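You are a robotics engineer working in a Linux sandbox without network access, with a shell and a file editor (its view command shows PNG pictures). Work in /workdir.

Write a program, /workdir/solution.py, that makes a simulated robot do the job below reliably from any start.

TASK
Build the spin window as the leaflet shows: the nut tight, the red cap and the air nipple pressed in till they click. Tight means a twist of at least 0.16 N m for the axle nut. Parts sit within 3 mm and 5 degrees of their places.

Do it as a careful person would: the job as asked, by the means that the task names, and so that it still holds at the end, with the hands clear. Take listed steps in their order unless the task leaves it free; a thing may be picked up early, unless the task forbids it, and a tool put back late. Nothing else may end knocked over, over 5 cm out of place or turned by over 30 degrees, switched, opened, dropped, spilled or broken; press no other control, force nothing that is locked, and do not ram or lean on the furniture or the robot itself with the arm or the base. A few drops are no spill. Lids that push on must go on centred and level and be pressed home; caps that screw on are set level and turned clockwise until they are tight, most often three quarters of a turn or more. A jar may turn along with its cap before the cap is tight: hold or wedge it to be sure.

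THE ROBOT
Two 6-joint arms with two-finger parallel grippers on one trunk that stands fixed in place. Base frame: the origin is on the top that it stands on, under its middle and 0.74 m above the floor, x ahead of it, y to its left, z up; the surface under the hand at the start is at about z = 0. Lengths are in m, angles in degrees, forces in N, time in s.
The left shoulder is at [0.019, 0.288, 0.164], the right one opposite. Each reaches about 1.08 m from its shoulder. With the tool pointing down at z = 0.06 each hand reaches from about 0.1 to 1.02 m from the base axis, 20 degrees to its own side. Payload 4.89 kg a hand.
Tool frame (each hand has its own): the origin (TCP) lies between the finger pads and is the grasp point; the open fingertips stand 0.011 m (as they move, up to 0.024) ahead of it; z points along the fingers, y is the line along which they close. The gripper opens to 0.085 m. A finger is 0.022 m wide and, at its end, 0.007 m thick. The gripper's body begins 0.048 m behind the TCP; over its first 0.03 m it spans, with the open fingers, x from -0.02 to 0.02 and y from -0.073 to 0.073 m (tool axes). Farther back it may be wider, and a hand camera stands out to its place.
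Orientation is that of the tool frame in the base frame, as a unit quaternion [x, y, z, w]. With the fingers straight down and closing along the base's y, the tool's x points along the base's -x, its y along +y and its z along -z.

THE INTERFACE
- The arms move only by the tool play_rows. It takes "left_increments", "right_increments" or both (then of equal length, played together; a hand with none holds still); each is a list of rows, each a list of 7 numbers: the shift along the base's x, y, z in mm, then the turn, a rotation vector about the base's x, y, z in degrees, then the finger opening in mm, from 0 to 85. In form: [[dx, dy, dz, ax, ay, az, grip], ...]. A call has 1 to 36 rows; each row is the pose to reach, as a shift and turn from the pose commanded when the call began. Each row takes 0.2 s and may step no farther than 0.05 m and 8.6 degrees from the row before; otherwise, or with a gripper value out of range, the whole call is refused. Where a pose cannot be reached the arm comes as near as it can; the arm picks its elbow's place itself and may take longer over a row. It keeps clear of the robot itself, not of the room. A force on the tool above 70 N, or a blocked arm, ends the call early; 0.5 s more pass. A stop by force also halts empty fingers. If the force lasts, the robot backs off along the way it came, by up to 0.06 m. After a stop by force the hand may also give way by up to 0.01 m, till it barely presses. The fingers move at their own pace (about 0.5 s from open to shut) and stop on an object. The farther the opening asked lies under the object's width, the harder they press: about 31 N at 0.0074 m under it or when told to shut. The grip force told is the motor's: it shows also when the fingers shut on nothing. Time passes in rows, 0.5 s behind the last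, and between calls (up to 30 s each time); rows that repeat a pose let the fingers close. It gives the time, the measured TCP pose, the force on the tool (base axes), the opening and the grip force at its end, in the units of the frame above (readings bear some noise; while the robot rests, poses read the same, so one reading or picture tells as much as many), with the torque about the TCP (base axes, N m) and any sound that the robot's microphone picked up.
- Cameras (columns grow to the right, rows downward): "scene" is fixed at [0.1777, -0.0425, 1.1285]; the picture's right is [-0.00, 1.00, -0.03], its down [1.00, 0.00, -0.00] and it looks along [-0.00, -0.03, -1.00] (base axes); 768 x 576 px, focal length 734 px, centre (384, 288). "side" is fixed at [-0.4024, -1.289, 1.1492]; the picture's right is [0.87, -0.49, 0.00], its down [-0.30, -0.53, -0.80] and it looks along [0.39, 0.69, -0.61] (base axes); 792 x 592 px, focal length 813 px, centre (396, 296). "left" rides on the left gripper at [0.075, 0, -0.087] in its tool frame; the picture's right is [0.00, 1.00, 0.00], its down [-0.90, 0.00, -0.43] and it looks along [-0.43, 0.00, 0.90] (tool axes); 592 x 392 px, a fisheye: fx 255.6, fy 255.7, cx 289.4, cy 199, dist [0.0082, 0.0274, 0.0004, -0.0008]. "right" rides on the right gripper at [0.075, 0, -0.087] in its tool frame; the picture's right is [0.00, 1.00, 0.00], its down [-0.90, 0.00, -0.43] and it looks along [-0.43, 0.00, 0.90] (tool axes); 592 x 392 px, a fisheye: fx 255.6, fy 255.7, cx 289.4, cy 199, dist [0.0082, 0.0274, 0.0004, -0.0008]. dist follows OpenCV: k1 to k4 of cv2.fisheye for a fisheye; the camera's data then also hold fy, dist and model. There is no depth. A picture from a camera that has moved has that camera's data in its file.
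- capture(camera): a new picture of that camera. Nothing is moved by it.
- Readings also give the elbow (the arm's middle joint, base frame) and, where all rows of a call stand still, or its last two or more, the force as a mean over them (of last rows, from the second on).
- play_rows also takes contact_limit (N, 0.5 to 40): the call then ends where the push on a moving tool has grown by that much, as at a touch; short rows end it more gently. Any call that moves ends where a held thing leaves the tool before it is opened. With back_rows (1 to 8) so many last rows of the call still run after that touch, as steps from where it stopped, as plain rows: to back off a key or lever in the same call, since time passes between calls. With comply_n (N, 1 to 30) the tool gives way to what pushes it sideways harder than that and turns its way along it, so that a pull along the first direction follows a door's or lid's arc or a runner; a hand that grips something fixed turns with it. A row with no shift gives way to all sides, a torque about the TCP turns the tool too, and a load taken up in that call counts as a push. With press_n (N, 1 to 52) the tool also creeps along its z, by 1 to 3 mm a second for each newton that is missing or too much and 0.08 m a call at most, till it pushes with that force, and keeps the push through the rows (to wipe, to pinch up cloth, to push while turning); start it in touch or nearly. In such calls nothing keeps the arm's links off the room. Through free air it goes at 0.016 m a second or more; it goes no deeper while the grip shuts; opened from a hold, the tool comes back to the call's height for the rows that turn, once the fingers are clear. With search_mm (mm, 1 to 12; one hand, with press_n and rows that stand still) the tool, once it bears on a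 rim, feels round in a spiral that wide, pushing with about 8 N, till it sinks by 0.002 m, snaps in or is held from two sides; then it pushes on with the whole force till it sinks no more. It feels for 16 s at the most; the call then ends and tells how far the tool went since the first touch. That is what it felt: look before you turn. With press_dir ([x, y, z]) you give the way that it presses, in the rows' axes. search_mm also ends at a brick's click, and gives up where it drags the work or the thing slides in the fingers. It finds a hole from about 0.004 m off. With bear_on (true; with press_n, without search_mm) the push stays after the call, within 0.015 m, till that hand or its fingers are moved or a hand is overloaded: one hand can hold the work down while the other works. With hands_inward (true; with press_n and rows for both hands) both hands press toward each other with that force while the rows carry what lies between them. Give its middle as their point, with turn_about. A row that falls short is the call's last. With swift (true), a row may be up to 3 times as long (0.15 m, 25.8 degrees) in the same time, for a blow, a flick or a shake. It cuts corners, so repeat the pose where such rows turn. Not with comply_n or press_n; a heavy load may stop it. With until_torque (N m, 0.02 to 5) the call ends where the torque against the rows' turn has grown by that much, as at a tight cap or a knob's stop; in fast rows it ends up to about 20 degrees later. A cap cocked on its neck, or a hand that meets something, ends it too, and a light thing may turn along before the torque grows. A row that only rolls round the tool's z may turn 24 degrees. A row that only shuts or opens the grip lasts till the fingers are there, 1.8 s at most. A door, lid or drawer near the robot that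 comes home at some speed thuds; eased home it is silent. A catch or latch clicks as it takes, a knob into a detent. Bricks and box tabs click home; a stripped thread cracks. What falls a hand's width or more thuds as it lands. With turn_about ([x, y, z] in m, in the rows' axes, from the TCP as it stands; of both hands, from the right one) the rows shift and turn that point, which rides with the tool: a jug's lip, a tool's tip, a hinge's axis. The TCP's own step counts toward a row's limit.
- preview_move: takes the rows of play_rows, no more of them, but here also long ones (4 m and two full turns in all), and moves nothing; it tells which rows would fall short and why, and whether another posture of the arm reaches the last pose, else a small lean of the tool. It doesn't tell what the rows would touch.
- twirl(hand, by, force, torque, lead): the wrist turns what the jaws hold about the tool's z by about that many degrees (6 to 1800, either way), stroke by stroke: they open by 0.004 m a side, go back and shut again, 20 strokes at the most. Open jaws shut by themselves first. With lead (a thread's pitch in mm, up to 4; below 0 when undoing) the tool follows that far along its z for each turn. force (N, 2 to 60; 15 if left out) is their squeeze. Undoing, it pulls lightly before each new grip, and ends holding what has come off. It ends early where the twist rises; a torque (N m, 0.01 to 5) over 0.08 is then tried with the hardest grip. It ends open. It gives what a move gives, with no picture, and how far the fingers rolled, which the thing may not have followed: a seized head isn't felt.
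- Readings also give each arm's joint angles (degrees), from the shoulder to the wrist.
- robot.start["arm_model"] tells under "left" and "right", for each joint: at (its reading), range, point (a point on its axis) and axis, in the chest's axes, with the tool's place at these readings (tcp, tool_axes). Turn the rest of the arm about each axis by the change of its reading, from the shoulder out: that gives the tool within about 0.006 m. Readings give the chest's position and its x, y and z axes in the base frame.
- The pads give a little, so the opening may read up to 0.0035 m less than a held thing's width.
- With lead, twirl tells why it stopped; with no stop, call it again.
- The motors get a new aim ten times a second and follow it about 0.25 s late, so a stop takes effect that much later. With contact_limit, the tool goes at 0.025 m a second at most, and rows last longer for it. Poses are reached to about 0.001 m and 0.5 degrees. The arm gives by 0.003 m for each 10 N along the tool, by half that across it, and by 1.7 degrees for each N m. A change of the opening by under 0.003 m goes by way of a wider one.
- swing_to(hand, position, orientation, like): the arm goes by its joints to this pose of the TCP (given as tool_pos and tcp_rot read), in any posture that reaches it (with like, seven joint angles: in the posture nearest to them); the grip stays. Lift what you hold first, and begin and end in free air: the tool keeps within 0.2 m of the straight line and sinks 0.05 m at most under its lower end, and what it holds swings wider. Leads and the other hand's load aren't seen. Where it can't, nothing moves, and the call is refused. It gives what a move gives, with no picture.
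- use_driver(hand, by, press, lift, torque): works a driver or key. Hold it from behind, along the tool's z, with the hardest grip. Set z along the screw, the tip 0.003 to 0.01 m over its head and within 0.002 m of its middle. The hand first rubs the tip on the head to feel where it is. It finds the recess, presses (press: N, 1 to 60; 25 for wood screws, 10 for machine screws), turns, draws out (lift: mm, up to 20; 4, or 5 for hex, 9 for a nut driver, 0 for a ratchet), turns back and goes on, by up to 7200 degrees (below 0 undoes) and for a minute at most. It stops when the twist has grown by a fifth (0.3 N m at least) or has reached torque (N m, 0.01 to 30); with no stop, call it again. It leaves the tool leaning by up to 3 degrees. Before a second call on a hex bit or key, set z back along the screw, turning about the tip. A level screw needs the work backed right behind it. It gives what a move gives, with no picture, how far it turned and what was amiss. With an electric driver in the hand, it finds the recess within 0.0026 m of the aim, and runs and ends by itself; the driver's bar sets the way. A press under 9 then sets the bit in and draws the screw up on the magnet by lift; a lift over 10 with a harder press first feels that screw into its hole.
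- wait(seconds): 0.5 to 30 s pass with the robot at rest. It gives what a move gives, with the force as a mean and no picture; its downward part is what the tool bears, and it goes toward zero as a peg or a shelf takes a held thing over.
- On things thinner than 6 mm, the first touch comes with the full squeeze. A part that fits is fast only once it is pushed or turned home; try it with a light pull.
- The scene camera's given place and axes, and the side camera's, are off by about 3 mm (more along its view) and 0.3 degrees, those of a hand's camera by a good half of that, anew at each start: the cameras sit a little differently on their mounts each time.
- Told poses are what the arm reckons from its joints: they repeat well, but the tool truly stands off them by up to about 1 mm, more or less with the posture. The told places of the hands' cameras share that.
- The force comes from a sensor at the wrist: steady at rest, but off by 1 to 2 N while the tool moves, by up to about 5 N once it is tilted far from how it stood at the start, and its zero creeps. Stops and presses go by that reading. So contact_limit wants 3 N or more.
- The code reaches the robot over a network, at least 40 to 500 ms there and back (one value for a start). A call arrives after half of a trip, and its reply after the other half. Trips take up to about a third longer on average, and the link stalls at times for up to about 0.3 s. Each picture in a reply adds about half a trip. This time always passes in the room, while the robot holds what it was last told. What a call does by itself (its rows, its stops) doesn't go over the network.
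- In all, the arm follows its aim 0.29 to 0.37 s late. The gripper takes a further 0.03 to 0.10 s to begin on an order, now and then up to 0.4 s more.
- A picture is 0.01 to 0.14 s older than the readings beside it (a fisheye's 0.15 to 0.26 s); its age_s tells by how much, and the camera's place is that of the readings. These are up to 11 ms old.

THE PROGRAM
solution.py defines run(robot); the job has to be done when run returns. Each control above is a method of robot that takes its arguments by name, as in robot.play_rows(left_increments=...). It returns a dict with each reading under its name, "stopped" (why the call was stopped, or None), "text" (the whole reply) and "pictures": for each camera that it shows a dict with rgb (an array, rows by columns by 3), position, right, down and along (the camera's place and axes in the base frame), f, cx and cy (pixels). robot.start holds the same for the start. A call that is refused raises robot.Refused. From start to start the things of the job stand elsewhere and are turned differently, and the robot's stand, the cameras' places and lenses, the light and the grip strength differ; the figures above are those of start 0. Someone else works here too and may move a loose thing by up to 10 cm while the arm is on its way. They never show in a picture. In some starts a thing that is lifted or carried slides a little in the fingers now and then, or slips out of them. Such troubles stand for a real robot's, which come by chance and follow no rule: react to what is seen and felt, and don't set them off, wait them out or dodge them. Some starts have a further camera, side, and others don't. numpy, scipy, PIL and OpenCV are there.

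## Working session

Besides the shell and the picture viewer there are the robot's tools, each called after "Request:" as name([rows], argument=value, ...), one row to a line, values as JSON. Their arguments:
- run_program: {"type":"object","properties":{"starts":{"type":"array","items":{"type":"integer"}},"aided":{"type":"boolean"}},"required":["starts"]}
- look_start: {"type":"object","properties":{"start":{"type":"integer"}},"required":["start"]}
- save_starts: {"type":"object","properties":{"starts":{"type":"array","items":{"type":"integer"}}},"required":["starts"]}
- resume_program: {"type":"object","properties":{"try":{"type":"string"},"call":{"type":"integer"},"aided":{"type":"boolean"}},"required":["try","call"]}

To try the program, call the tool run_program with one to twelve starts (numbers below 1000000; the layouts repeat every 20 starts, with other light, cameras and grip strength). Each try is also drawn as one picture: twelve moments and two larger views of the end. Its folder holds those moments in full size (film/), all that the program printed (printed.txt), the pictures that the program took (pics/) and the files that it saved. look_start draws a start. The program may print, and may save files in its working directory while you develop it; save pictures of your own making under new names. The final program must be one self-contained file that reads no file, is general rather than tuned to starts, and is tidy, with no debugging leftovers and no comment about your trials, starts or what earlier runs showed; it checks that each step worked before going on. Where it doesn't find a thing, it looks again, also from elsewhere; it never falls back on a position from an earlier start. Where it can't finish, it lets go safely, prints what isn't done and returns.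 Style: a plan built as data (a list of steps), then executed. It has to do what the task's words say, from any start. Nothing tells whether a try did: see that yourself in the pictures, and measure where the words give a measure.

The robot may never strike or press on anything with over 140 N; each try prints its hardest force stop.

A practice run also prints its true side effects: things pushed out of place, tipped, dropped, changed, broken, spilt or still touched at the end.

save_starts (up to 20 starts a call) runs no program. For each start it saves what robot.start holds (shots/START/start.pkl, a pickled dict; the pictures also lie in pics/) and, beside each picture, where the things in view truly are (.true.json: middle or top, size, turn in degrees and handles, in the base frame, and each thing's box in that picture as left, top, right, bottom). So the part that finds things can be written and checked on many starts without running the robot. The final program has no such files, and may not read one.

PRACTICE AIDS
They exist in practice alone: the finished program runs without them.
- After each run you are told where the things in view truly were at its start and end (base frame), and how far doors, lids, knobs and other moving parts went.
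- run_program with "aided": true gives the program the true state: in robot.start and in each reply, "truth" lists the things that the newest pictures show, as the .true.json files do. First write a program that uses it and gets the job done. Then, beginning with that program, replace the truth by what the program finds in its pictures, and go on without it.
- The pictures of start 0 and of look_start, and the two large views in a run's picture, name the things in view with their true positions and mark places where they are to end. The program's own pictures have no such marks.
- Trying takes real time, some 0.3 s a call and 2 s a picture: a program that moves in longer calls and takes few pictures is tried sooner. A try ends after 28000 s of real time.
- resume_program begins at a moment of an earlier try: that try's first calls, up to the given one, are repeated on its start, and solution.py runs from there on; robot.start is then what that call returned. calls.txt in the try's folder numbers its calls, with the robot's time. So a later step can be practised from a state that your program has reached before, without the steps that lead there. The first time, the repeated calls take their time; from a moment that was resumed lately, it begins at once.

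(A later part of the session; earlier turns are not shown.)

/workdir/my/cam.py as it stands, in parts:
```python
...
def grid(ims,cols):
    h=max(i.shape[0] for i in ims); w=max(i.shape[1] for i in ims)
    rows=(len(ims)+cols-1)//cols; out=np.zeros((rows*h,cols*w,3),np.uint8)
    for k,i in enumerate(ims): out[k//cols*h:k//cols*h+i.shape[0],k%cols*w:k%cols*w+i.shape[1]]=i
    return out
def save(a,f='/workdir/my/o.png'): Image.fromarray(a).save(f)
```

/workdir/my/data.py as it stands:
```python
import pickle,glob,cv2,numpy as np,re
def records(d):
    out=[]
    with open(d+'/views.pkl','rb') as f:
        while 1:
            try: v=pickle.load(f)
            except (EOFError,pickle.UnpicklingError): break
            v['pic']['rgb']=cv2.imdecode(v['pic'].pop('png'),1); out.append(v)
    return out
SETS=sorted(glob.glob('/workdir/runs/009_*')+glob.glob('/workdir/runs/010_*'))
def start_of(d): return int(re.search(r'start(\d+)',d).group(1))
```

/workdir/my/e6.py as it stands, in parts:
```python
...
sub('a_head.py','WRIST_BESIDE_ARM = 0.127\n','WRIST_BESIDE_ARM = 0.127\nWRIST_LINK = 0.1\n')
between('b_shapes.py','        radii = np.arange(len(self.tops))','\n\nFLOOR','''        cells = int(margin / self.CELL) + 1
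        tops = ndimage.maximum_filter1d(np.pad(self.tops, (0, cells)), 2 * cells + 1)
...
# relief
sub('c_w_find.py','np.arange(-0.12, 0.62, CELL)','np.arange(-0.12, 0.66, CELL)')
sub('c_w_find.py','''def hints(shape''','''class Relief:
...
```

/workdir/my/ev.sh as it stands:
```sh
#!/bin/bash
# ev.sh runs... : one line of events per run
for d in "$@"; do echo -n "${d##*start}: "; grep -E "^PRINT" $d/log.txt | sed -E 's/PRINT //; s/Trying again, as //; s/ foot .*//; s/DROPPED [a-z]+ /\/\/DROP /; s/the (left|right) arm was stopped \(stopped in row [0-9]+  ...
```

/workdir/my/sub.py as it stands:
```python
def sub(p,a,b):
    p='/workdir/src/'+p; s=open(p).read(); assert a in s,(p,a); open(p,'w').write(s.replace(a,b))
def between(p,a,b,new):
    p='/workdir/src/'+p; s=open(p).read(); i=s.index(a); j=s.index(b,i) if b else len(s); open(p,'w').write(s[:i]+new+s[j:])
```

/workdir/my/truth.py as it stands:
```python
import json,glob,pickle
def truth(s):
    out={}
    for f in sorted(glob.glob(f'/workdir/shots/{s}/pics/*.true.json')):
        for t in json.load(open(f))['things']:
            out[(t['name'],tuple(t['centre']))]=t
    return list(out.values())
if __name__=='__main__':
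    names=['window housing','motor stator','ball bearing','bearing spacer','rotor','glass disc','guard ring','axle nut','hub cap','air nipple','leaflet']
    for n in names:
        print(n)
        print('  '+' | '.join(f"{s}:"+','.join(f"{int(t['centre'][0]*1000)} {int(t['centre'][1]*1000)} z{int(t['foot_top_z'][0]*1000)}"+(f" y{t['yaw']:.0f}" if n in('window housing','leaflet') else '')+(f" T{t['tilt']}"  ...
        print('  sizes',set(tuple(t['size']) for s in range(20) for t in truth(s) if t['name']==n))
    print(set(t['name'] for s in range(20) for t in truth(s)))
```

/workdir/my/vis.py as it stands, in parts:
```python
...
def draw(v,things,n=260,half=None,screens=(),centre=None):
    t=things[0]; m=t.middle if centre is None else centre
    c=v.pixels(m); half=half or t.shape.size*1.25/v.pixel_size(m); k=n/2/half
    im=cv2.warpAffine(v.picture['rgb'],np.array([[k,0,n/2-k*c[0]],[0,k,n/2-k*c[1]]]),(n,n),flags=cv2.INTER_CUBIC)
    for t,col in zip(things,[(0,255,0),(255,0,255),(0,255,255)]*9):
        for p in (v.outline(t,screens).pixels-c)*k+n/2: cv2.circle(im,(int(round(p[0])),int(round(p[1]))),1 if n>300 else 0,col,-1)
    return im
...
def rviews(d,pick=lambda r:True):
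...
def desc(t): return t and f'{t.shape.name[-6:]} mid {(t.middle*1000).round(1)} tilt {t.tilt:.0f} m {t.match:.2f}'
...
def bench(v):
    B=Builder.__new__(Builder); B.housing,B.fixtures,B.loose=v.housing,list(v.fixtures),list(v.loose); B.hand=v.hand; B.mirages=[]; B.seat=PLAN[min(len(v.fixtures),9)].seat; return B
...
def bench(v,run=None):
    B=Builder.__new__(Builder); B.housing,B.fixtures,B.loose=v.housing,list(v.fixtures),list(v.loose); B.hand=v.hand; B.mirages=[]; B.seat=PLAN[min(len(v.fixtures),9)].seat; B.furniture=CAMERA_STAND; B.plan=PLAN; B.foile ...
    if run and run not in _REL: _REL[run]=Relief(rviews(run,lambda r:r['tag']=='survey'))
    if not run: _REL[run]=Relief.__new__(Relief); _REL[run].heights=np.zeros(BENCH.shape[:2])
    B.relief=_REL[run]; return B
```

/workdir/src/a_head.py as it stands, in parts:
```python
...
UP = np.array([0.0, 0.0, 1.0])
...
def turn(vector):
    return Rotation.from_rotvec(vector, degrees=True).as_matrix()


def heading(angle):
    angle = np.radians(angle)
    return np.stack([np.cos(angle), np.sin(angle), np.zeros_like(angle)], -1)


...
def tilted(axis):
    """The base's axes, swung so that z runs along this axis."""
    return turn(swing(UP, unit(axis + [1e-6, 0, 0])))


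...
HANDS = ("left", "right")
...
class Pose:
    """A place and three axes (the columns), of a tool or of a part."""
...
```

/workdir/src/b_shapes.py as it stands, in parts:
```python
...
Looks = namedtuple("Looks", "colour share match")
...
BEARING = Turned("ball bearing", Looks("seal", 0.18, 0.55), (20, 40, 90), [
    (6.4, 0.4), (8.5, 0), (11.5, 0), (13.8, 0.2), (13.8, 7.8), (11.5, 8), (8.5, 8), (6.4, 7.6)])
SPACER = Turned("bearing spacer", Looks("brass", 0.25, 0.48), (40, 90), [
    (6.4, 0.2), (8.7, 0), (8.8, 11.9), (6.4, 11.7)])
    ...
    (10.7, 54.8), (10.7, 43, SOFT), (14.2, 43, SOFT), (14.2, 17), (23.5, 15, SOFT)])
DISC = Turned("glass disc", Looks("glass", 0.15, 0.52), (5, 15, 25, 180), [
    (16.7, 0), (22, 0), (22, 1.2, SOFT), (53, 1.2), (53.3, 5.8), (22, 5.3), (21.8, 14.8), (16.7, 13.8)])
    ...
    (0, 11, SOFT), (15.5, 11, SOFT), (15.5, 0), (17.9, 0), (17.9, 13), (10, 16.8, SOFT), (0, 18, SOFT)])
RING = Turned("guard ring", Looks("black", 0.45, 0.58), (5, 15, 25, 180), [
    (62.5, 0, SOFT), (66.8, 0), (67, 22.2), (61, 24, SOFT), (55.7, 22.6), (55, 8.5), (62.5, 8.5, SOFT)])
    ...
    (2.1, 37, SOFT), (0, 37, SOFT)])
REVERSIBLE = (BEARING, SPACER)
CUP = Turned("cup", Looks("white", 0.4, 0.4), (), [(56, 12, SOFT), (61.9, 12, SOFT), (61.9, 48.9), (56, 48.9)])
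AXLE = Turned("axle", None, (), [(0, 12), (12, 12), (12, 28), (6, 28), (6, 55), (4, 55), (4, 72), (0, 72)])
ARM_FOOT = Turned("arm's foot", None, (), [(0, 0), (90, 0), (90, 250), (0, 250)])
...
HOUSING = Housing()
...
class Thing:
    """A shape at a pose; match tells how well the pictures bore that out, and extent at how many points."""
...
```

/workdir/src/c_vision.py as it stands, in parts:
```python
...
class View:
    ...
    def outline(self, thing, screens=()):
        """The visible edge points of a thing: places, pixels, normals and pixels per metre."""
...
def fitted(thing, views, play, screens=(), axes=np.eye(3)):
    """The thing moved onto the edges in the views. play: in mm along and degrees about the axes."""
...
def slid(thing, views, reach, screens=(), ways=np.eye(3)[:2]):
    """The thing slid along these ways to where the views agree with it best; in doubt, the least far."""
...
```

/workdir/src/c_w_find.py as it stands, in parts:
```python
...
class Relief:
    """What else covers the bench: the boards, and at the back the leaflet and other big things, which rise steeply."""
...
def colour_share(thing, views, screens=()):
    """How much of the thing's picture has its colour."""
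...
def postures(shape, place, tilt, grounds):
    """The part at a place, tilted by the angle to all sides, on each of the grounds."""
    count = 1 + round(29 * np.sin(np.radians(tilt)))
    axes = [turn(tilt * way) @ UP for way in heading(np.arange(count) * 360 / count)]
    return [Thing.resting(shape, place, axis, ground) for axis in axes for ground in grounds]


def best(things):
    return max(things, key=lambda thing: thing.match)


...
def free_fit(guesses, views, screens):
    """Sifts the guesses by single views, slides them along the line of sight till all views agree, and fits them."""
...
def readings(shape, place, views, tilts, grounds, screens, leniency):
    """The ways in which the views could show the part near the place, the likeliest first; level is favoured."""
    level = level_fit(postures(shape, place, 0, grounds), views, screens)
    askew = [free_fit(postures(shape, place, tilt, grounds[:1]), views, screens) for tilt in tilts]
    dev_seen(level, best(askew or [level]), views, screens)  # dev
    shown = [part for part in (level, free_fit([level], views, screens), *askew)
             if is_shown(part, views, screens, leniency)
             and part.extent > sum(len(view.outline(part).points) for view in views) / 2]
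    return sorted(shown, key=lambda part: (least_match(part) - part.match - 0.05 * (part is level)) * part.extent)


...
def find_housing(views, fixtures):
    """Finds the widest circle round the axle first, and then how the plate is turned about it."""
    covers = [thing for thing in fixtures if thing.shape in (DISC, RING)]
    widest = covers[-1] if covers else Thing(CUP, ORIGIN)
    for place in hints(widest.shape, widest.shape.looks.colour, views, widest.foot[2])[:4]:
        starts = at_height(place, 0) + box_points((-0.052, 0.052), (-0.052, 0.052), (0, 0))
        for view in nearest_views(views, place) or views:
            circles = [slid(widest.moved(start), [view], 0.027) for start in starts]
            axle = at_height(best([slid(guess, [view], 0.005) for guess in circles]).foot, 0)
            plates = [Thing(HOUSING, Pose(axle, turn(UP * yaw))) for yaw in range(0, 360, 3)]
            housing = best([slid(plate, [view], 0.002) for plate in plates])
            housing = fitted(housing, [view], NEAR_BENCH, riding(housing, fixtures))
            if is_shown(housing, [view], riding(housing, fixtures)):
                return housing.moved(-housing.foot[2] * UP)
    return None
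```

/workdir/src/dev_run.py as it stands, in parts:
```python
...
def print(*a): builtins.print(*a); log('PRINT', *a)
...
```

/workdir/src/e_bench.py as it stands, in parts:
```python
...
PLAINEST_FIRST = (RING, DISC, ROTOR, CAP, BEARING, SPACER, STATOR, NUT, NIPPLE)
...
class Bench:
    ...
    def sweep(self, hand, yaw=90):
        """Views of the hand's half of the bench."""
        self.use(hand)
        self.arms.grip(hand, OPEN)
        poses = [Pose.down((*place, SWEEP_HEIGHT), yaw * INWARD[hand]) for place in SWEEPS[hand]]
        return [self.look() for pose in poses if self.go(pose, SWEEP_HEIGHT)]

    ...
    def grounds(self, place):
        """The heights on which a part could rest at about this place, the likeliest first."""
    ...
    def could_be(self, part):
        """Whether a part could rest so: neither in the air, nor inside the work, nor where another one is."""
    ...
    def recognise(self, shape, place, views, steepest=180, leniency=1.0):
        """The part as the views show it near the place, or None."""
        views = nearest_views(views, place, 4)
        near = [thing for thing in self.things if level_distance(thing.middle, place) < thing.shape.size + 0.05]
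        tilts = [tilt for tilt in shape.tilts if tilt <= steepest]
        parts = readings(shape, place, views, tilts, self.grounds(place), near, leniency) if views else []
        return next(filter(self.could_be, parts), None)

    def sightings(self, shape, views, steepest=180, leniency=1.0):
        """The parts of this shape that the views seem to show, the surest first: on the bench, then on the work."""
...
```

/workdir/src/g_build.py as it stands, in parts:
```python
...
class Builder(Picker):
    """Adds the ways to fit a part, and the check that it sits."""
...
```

```bash
cd /workdir; cat > /tmp/t.py <<'E'
exec(open('/workdir/my/vis.py').read())
V=rviews('019_start152',lambda r:r['n'] in (1004,1008,1012,1016,1020,1024))
B=bench(V[0],'019_start152')
m=np.array([.332,.019,.062])
gs=[]
for a in range(0,360,10):
    ax=turn(38*heading(a))@UP
    gs.append(fitted(slid(Thing(RING,Pose(m-ax*.012,tilted(ax))),V,0.004,B.work),V,(3,3,3,5,5,5),B.work))
p=best(gs); print(desc(p),p.axis,p.extent,sum(len(v.outline(p).points) for v in V),B.could_be(p),colour_share(p,V,B.work))
for vs in (V[:3],V[3:]):
  q=fitted(p,vs,(3,3,3,5,5,5),B.work); print(desc(q),q.extent)
save(grid([draw(v,[p],n=400,screens=B.work) for v in V],3))
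E
python /tmp/t.py
```

```text
d ring mid [331.8  18.9  62. ] tilt 38 m 0.83 [ 0.04 -0.61  0.79] 2556 2570 True 0.9518347305845737
d ring mid [331.8  18.9  62. ] tilt 38 m 0.82 1267
d ring mid [331.8  18.7  61.8] tilt 38 m 0.84 1292
```

View /workdir/my/o.png

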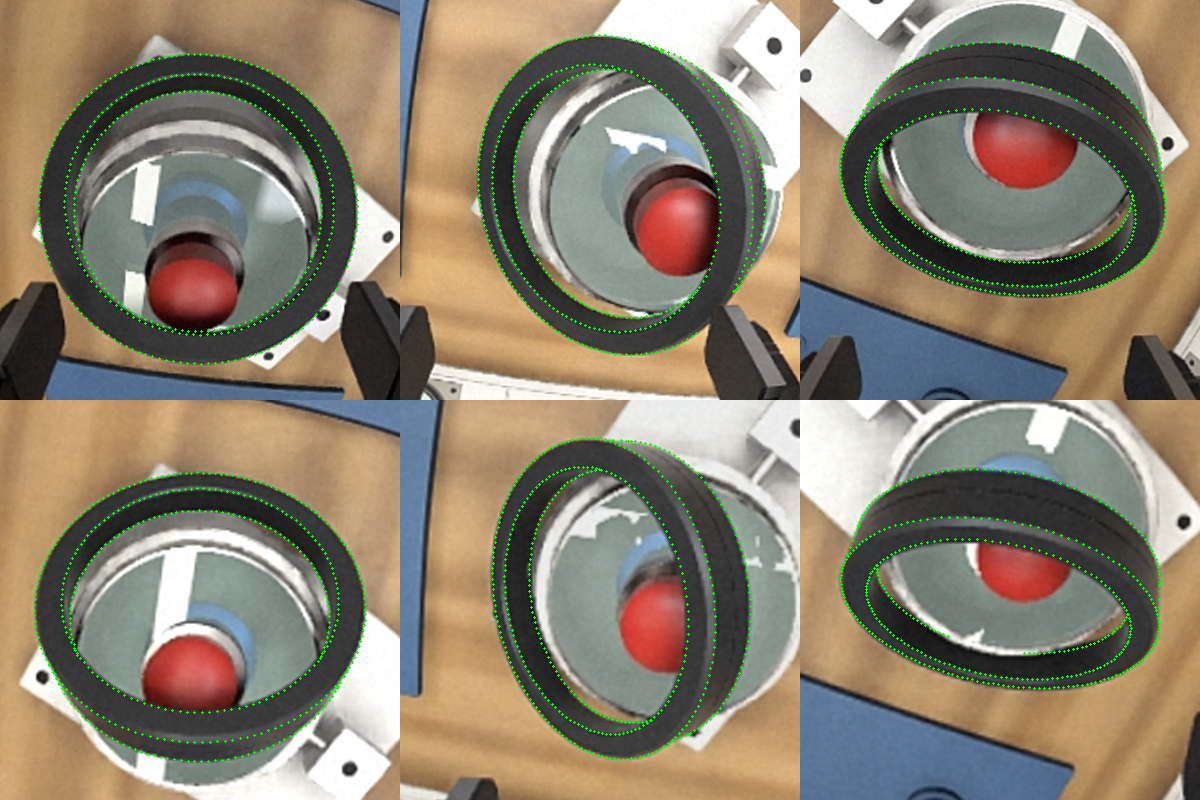

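```bash
cd /workdir; cat > /tmp/e.py <<'E'
import sys; sys.path.insert(0,'/workdir/my')
from sub import *
import os; os.chdir('/workdir')
import inspect; print(inspect.getsource(sub))
E
python /tmp/e.py; cat my/build.sh
```

```text
def sub(p,a,b):
    p='/workdir/src/'+p; s=open(p).read(); assert a in s,(p,a); open(p,'w').write(s.replace(a,b))

#!/bin/bash
# build.sh dev | final
cd /workdir
if [ "$1" = final ]; then cat src/[a-h]_*.py | grep -v '# dev$' > solution.py; else cat src/[a-h]_*.py src/dev_rec.py src/dev_run.py $2 > solution.py; fi
python -m pyflakes solution.py 2>/dev/null; python -c "import solution" && wc -l solution.py
```

```bash
cd /workdir; cat > /tmp/e.py <<'E'
import sys; sys.path.insert(0,'/workdir/my')
from sub import *
sub('b_shapes.py','Looks("glass", 0.15, 0.52), (5, 15, 25, 180)','Looks("glass", 0.15, 0.52), (5, 15, 25, 38, 180)')
sub('b_shapes.py','Looks("black", 0.45, 0.58), (5, 15, 25, 180)','Looks("black", 0.45, 0.58), (5, 15, 25, 38, 180)')
sub('b_shapes.py','REVERSIBLE = (BEARING, SPACER)\n','REVERSIBLE = (BEARING, SPACER)\nWIDE = (DISC, RING)\n')
sub('c_w_find.py','if thing.shape in (DISC, RING)]','if thing.shape in WIDE]')
sub('c_w_find.py','''    askew = [free_fit(postures(shape, place, tilt, grounds[:1]), views, screens) for tilt in tilts]
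''','''    props = {grounds[0], 0.0 if shape in WIDE else grounds[0]}
    askew = [free_fit(postures(shape, place, tilt, props), views, screens) for tilt in tilts]
''')
E
python /tmp/e.py
cat > /tmp/t.py <<'E'
exec(open('/workdir/my/vis.py').read())
V=rviews('019_start152',lambda r:r['n'] in (1004,1008,1012,1016,1020,1024))
B=bench(V[0],'019_start152')
for vs in (V[:3],V[3:]):
        t0=time.time()
        p=B.recognise(RING,np.array([.333,.005,.05]),vs)
        print(desc(p),time.time()-t0)
        print('   ',[desc(x) for x in islice(B.sightings(RING,vs,leniency=0.8),2)])
E
python /tmp/t.py; grep -n "^ *99[0-9]\|^ *100[0-4]" runs/019_start152/calls.txt | cut -c1-150; cat src/dev_collect.py | head -5; ls my
```

```text
None 4.687633037567139
    ['d ring mid [331.7  19.   62. ] tilt 38 m 0.82', 'd ring mid [331.7  19.   62. ] tilt 38 m 0.82']
d ring mid [331.8  18.7  61.8] tilt 38 m 0.84 4.091728687286377
    ['d ring mid [331.8  18.7  61.8] tilt 38 m 0.84', 'd ring mid [331.8  18.7  61.8] tilt 38 m 0.84']
990:990 1459.2 s capture
991:991 1462.2 s play_rows
992:992 1463.9 s play_rows
993:993 1465.2 s play_rows
994:994 1466.7 s play_rows
995:995 1470.2 s play_rows
996:996 1471.5 s play_rows
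997:997 1472.8 s play_rows
998:998 1474.1 s play_rows
999:999 1475.3 s play_rows
1000:1000 1476.8 s play_rows
1001:1001 1476.9 s preview_move
1002:1002 1479.6 s play_rows
1003:1003 1480.7 s wait
1004:1004 1480.7 s capture

SURVEY = {"right": [(0.35, -0.50), (0.30, -0.32), (0.38, -0.12), (0.28, 0.05), (0.18, -0.16)],
          "left": [(0.33, 0.42), (0.36, 0.26), (0.38, 0.08), (0.18, 0.0), (0.18, 0.18)]}
def run(robot):
    robot = Rec(robot); arms = Arms(robot); T = {}
at.sh
base0.py
build.sh
cam.py
chk.sh
data.py
e1.py
e2.py
e3.py
e4.py
e5.py
e6.py
e7.py
ev.sh
fallen.pkl
gt.pkl
h.png
held.pkl
heldlib.py
hm.py
hm2.py
leaf.png
lg.sh
m0.png
m1.png
m2.png
m3.png
m4.png
mkcache.py
mkfallen.py
mkgt.py
mkheld.py
mksurvey.py
mounts.pkl
o.png
o2.png
old1
old2
old3
old4
old5
smoke.py
smoke2.py
sub.py
surlib.py
survey.pkl
t1.py
t10.py
t11.py
t12.py
t13.py
t14.py
t15.out
t15.py
t16.py
t17.py
t18.py
t19.py
t2.py
t20.py
t21.py
t22.py
t23.py
t24.py
t25.py
t26.py
t27.py
t28.py
t29.pkl
t29.py
t3.py
t30.py
t31.py
t32.py
t33.py
t34.py
t35.py
t36.py
t37.py
t38.pkl
t38.py
t39.py
t4.py
t40.py
t5.py
t6.py
t7.py
t8.py
t9.py
truth.py
vis.py
```

```bash
cd /workdir; cat > my/mkresume.py <<'E'
# mkresume.py RUN n  -> /tmp/resume.py (dev shim that restores the state at capture n)
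exec(open('/workdir/my/vis.py').read())
import base64,zlib
run,n=sys.argv[1],int(sys.argv[2])
R=[r for r in records('/workdir/runs/'+run) if r['hand'] in HANDS and r['n']<=n]
mounts={r['hand']:r['state']['mount'] for r in R}
rel=Relief(rviews(run,lambda r:r['tag']=='survey'))
st=dict(R[-1]['state'],mounts=mounts,hand=R[-1]['hand'],heights=rel.heights.astype(np.float32))
open('/tmp/resume.py','w').write(f'''
import base64,zlib
_ST=pickle.loads(zlib.decompress(base64.b64decode({base64.b64encode(zlib.compress(pickle.dumps(st)))!r})))
def _survey(self, shapes):
    SH={{s.name:s for s in (*PLAINEST_FIRST,HOUSING)}}; mk=lambda t:Thing(SH[t[0]],Pose(t[1],t[2]))
    for h in HANDS: self.mounts[h]=Pose(*_ST['mounts'][h])
    self.hand=_ST['hand']; self.housing=mk(_ST['housing']); self.fixtures=[mk(t) for t in _ST['fixtures']]; self.loose=[mk(t) for t in _ST['loose']]
    self.relief=Relief.__new__(Relief); self.relief.heights=_ST['heights']; self.robot.builder=self
    self.overview=self.sweep(self.hand)
Builder.survey=_survey
''')
E
python my/mkresume.py 019_start152 1004; my/build.sh dev /tmp/resume.py
```

```text
1780 solution.py
```

Request:
resume_program(try="019_start152", call=1003, aided=true)

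```text
start 152: the program ran to its end; ended at 1680 s after 134 calls; force stops 0; side effects: none; picture: runs/020_start152/film.png
truly, at the start (base frame, m): window housing middle [0.312, 0.058, 0.036], turned 154.0 degrees; motor stator middle [0.296, 0.432, 0.007], turned 23.0 degrees; ball bearing middle [0.235, 0.225, 0.018], turned -90.0 degrees; bearing spacer middle [0.305, 0.225, 0.02], turned -90.0 degrees; ball bearing middle [0.235, 0.288, 0.018], turned -90.0 degrees; rotor middle [0.415, 0.379, 0.033], turned -139.0 degrees; glass disc middle [0.179, -0.284, 0.016], turned -13.0 degrees; guard ring middle [0.345, -0.253, 0.02], turned -94.0 degrees; axle nut middle [0.116, 0.131, 0.016], turned -124.0 degrees; hub cap middle [0.172, -0.111, 0.014], turned 56.0 degrees; air nipple middle [0.151, 0.226, 0.021], turned 137.0 degrees; leaflet middle [0.589, 0.031, 0.133], turned -90.0 degrees; grey t-shirt middle [0.564, 0.452, 0.054], its own corners (two of the hem, then the upper outer ends) [[0.535, 0.364, 0.002], [0.553, 0.412, 0.001], [0.626, 0.349, 0.017], [0.607, 0.379, 0.005]], the middle of its top edge [0.569, 0.481, 0.098], 10% lying open; collet board middle [0.495, 0.425, 0.709], turned -90.0 degrees; motor board middle [0.305, 0.285, 0.011], turned -90.0 degrees; glass board middle [0.3, -0.227, 0.01], turned -92.0 degrees
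truly, at the end (base frame, m): window housing middle [0.312, 0.058, 0.036], turned 154.0 degrees; motor stator middle [0.329, 0.049, 0.019], turned 23.0 degrees; ball bearing middle [0.33, 0.049, 0.032], turned -121.0 degrees; bearing spacer middle [0.329, 0.049, 0.042], turned 139.0 degrees; ball bearing middle [0.33, 0.049, 0.052], turned -67.0 degrees; rotor middle [0.329, 0.049, 0.04], turned -66.0 degrees; glass disc middle [0.329, 0.049, 0.066], turned -14.0 degrees; guard ring middle [0.33, 0.049, 0.054], turned -67.0 degrees; axle nut middle [0.33, 0.049, 0.072], turned -148.0 degrees; hub cap middle [0.33, 0.049, 0.086], turned 125.0 degrees; air nipple middle [0.245, 0.09, 0.041], turned 120.0 degrees; blue t-shirt middle [0.569, -0.343, 0.044], its own corners (two of the hem, then the upper outer ends) [[0.568, -0.22, 0.002], [0.576, -0.362, 0.001], [0.473, -0.242, 0.001], [0.626, -0.272, 0.001]], the middle of its top edge [0.535, -0.48, 0.005], 13% lying open; glass board middle [0.3, -0.227, 0.01], turned -92.0 degrees
The spin window is built.
```

```bash
cd /workdir; my/ev.sh runs/020_*; my/build.sh final; cd my; python smoke.py | tail -1; python smoke2.py; grep -n "dev\|log(" ../solution.py | head
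```

```text
152: The spin window is built,
1683 solution.py
ok rows 2061 cpu 51
ok 2
504:        red, green, blue = np.moveaxis(np.log(self.rgb + 6), -1, 0)
```

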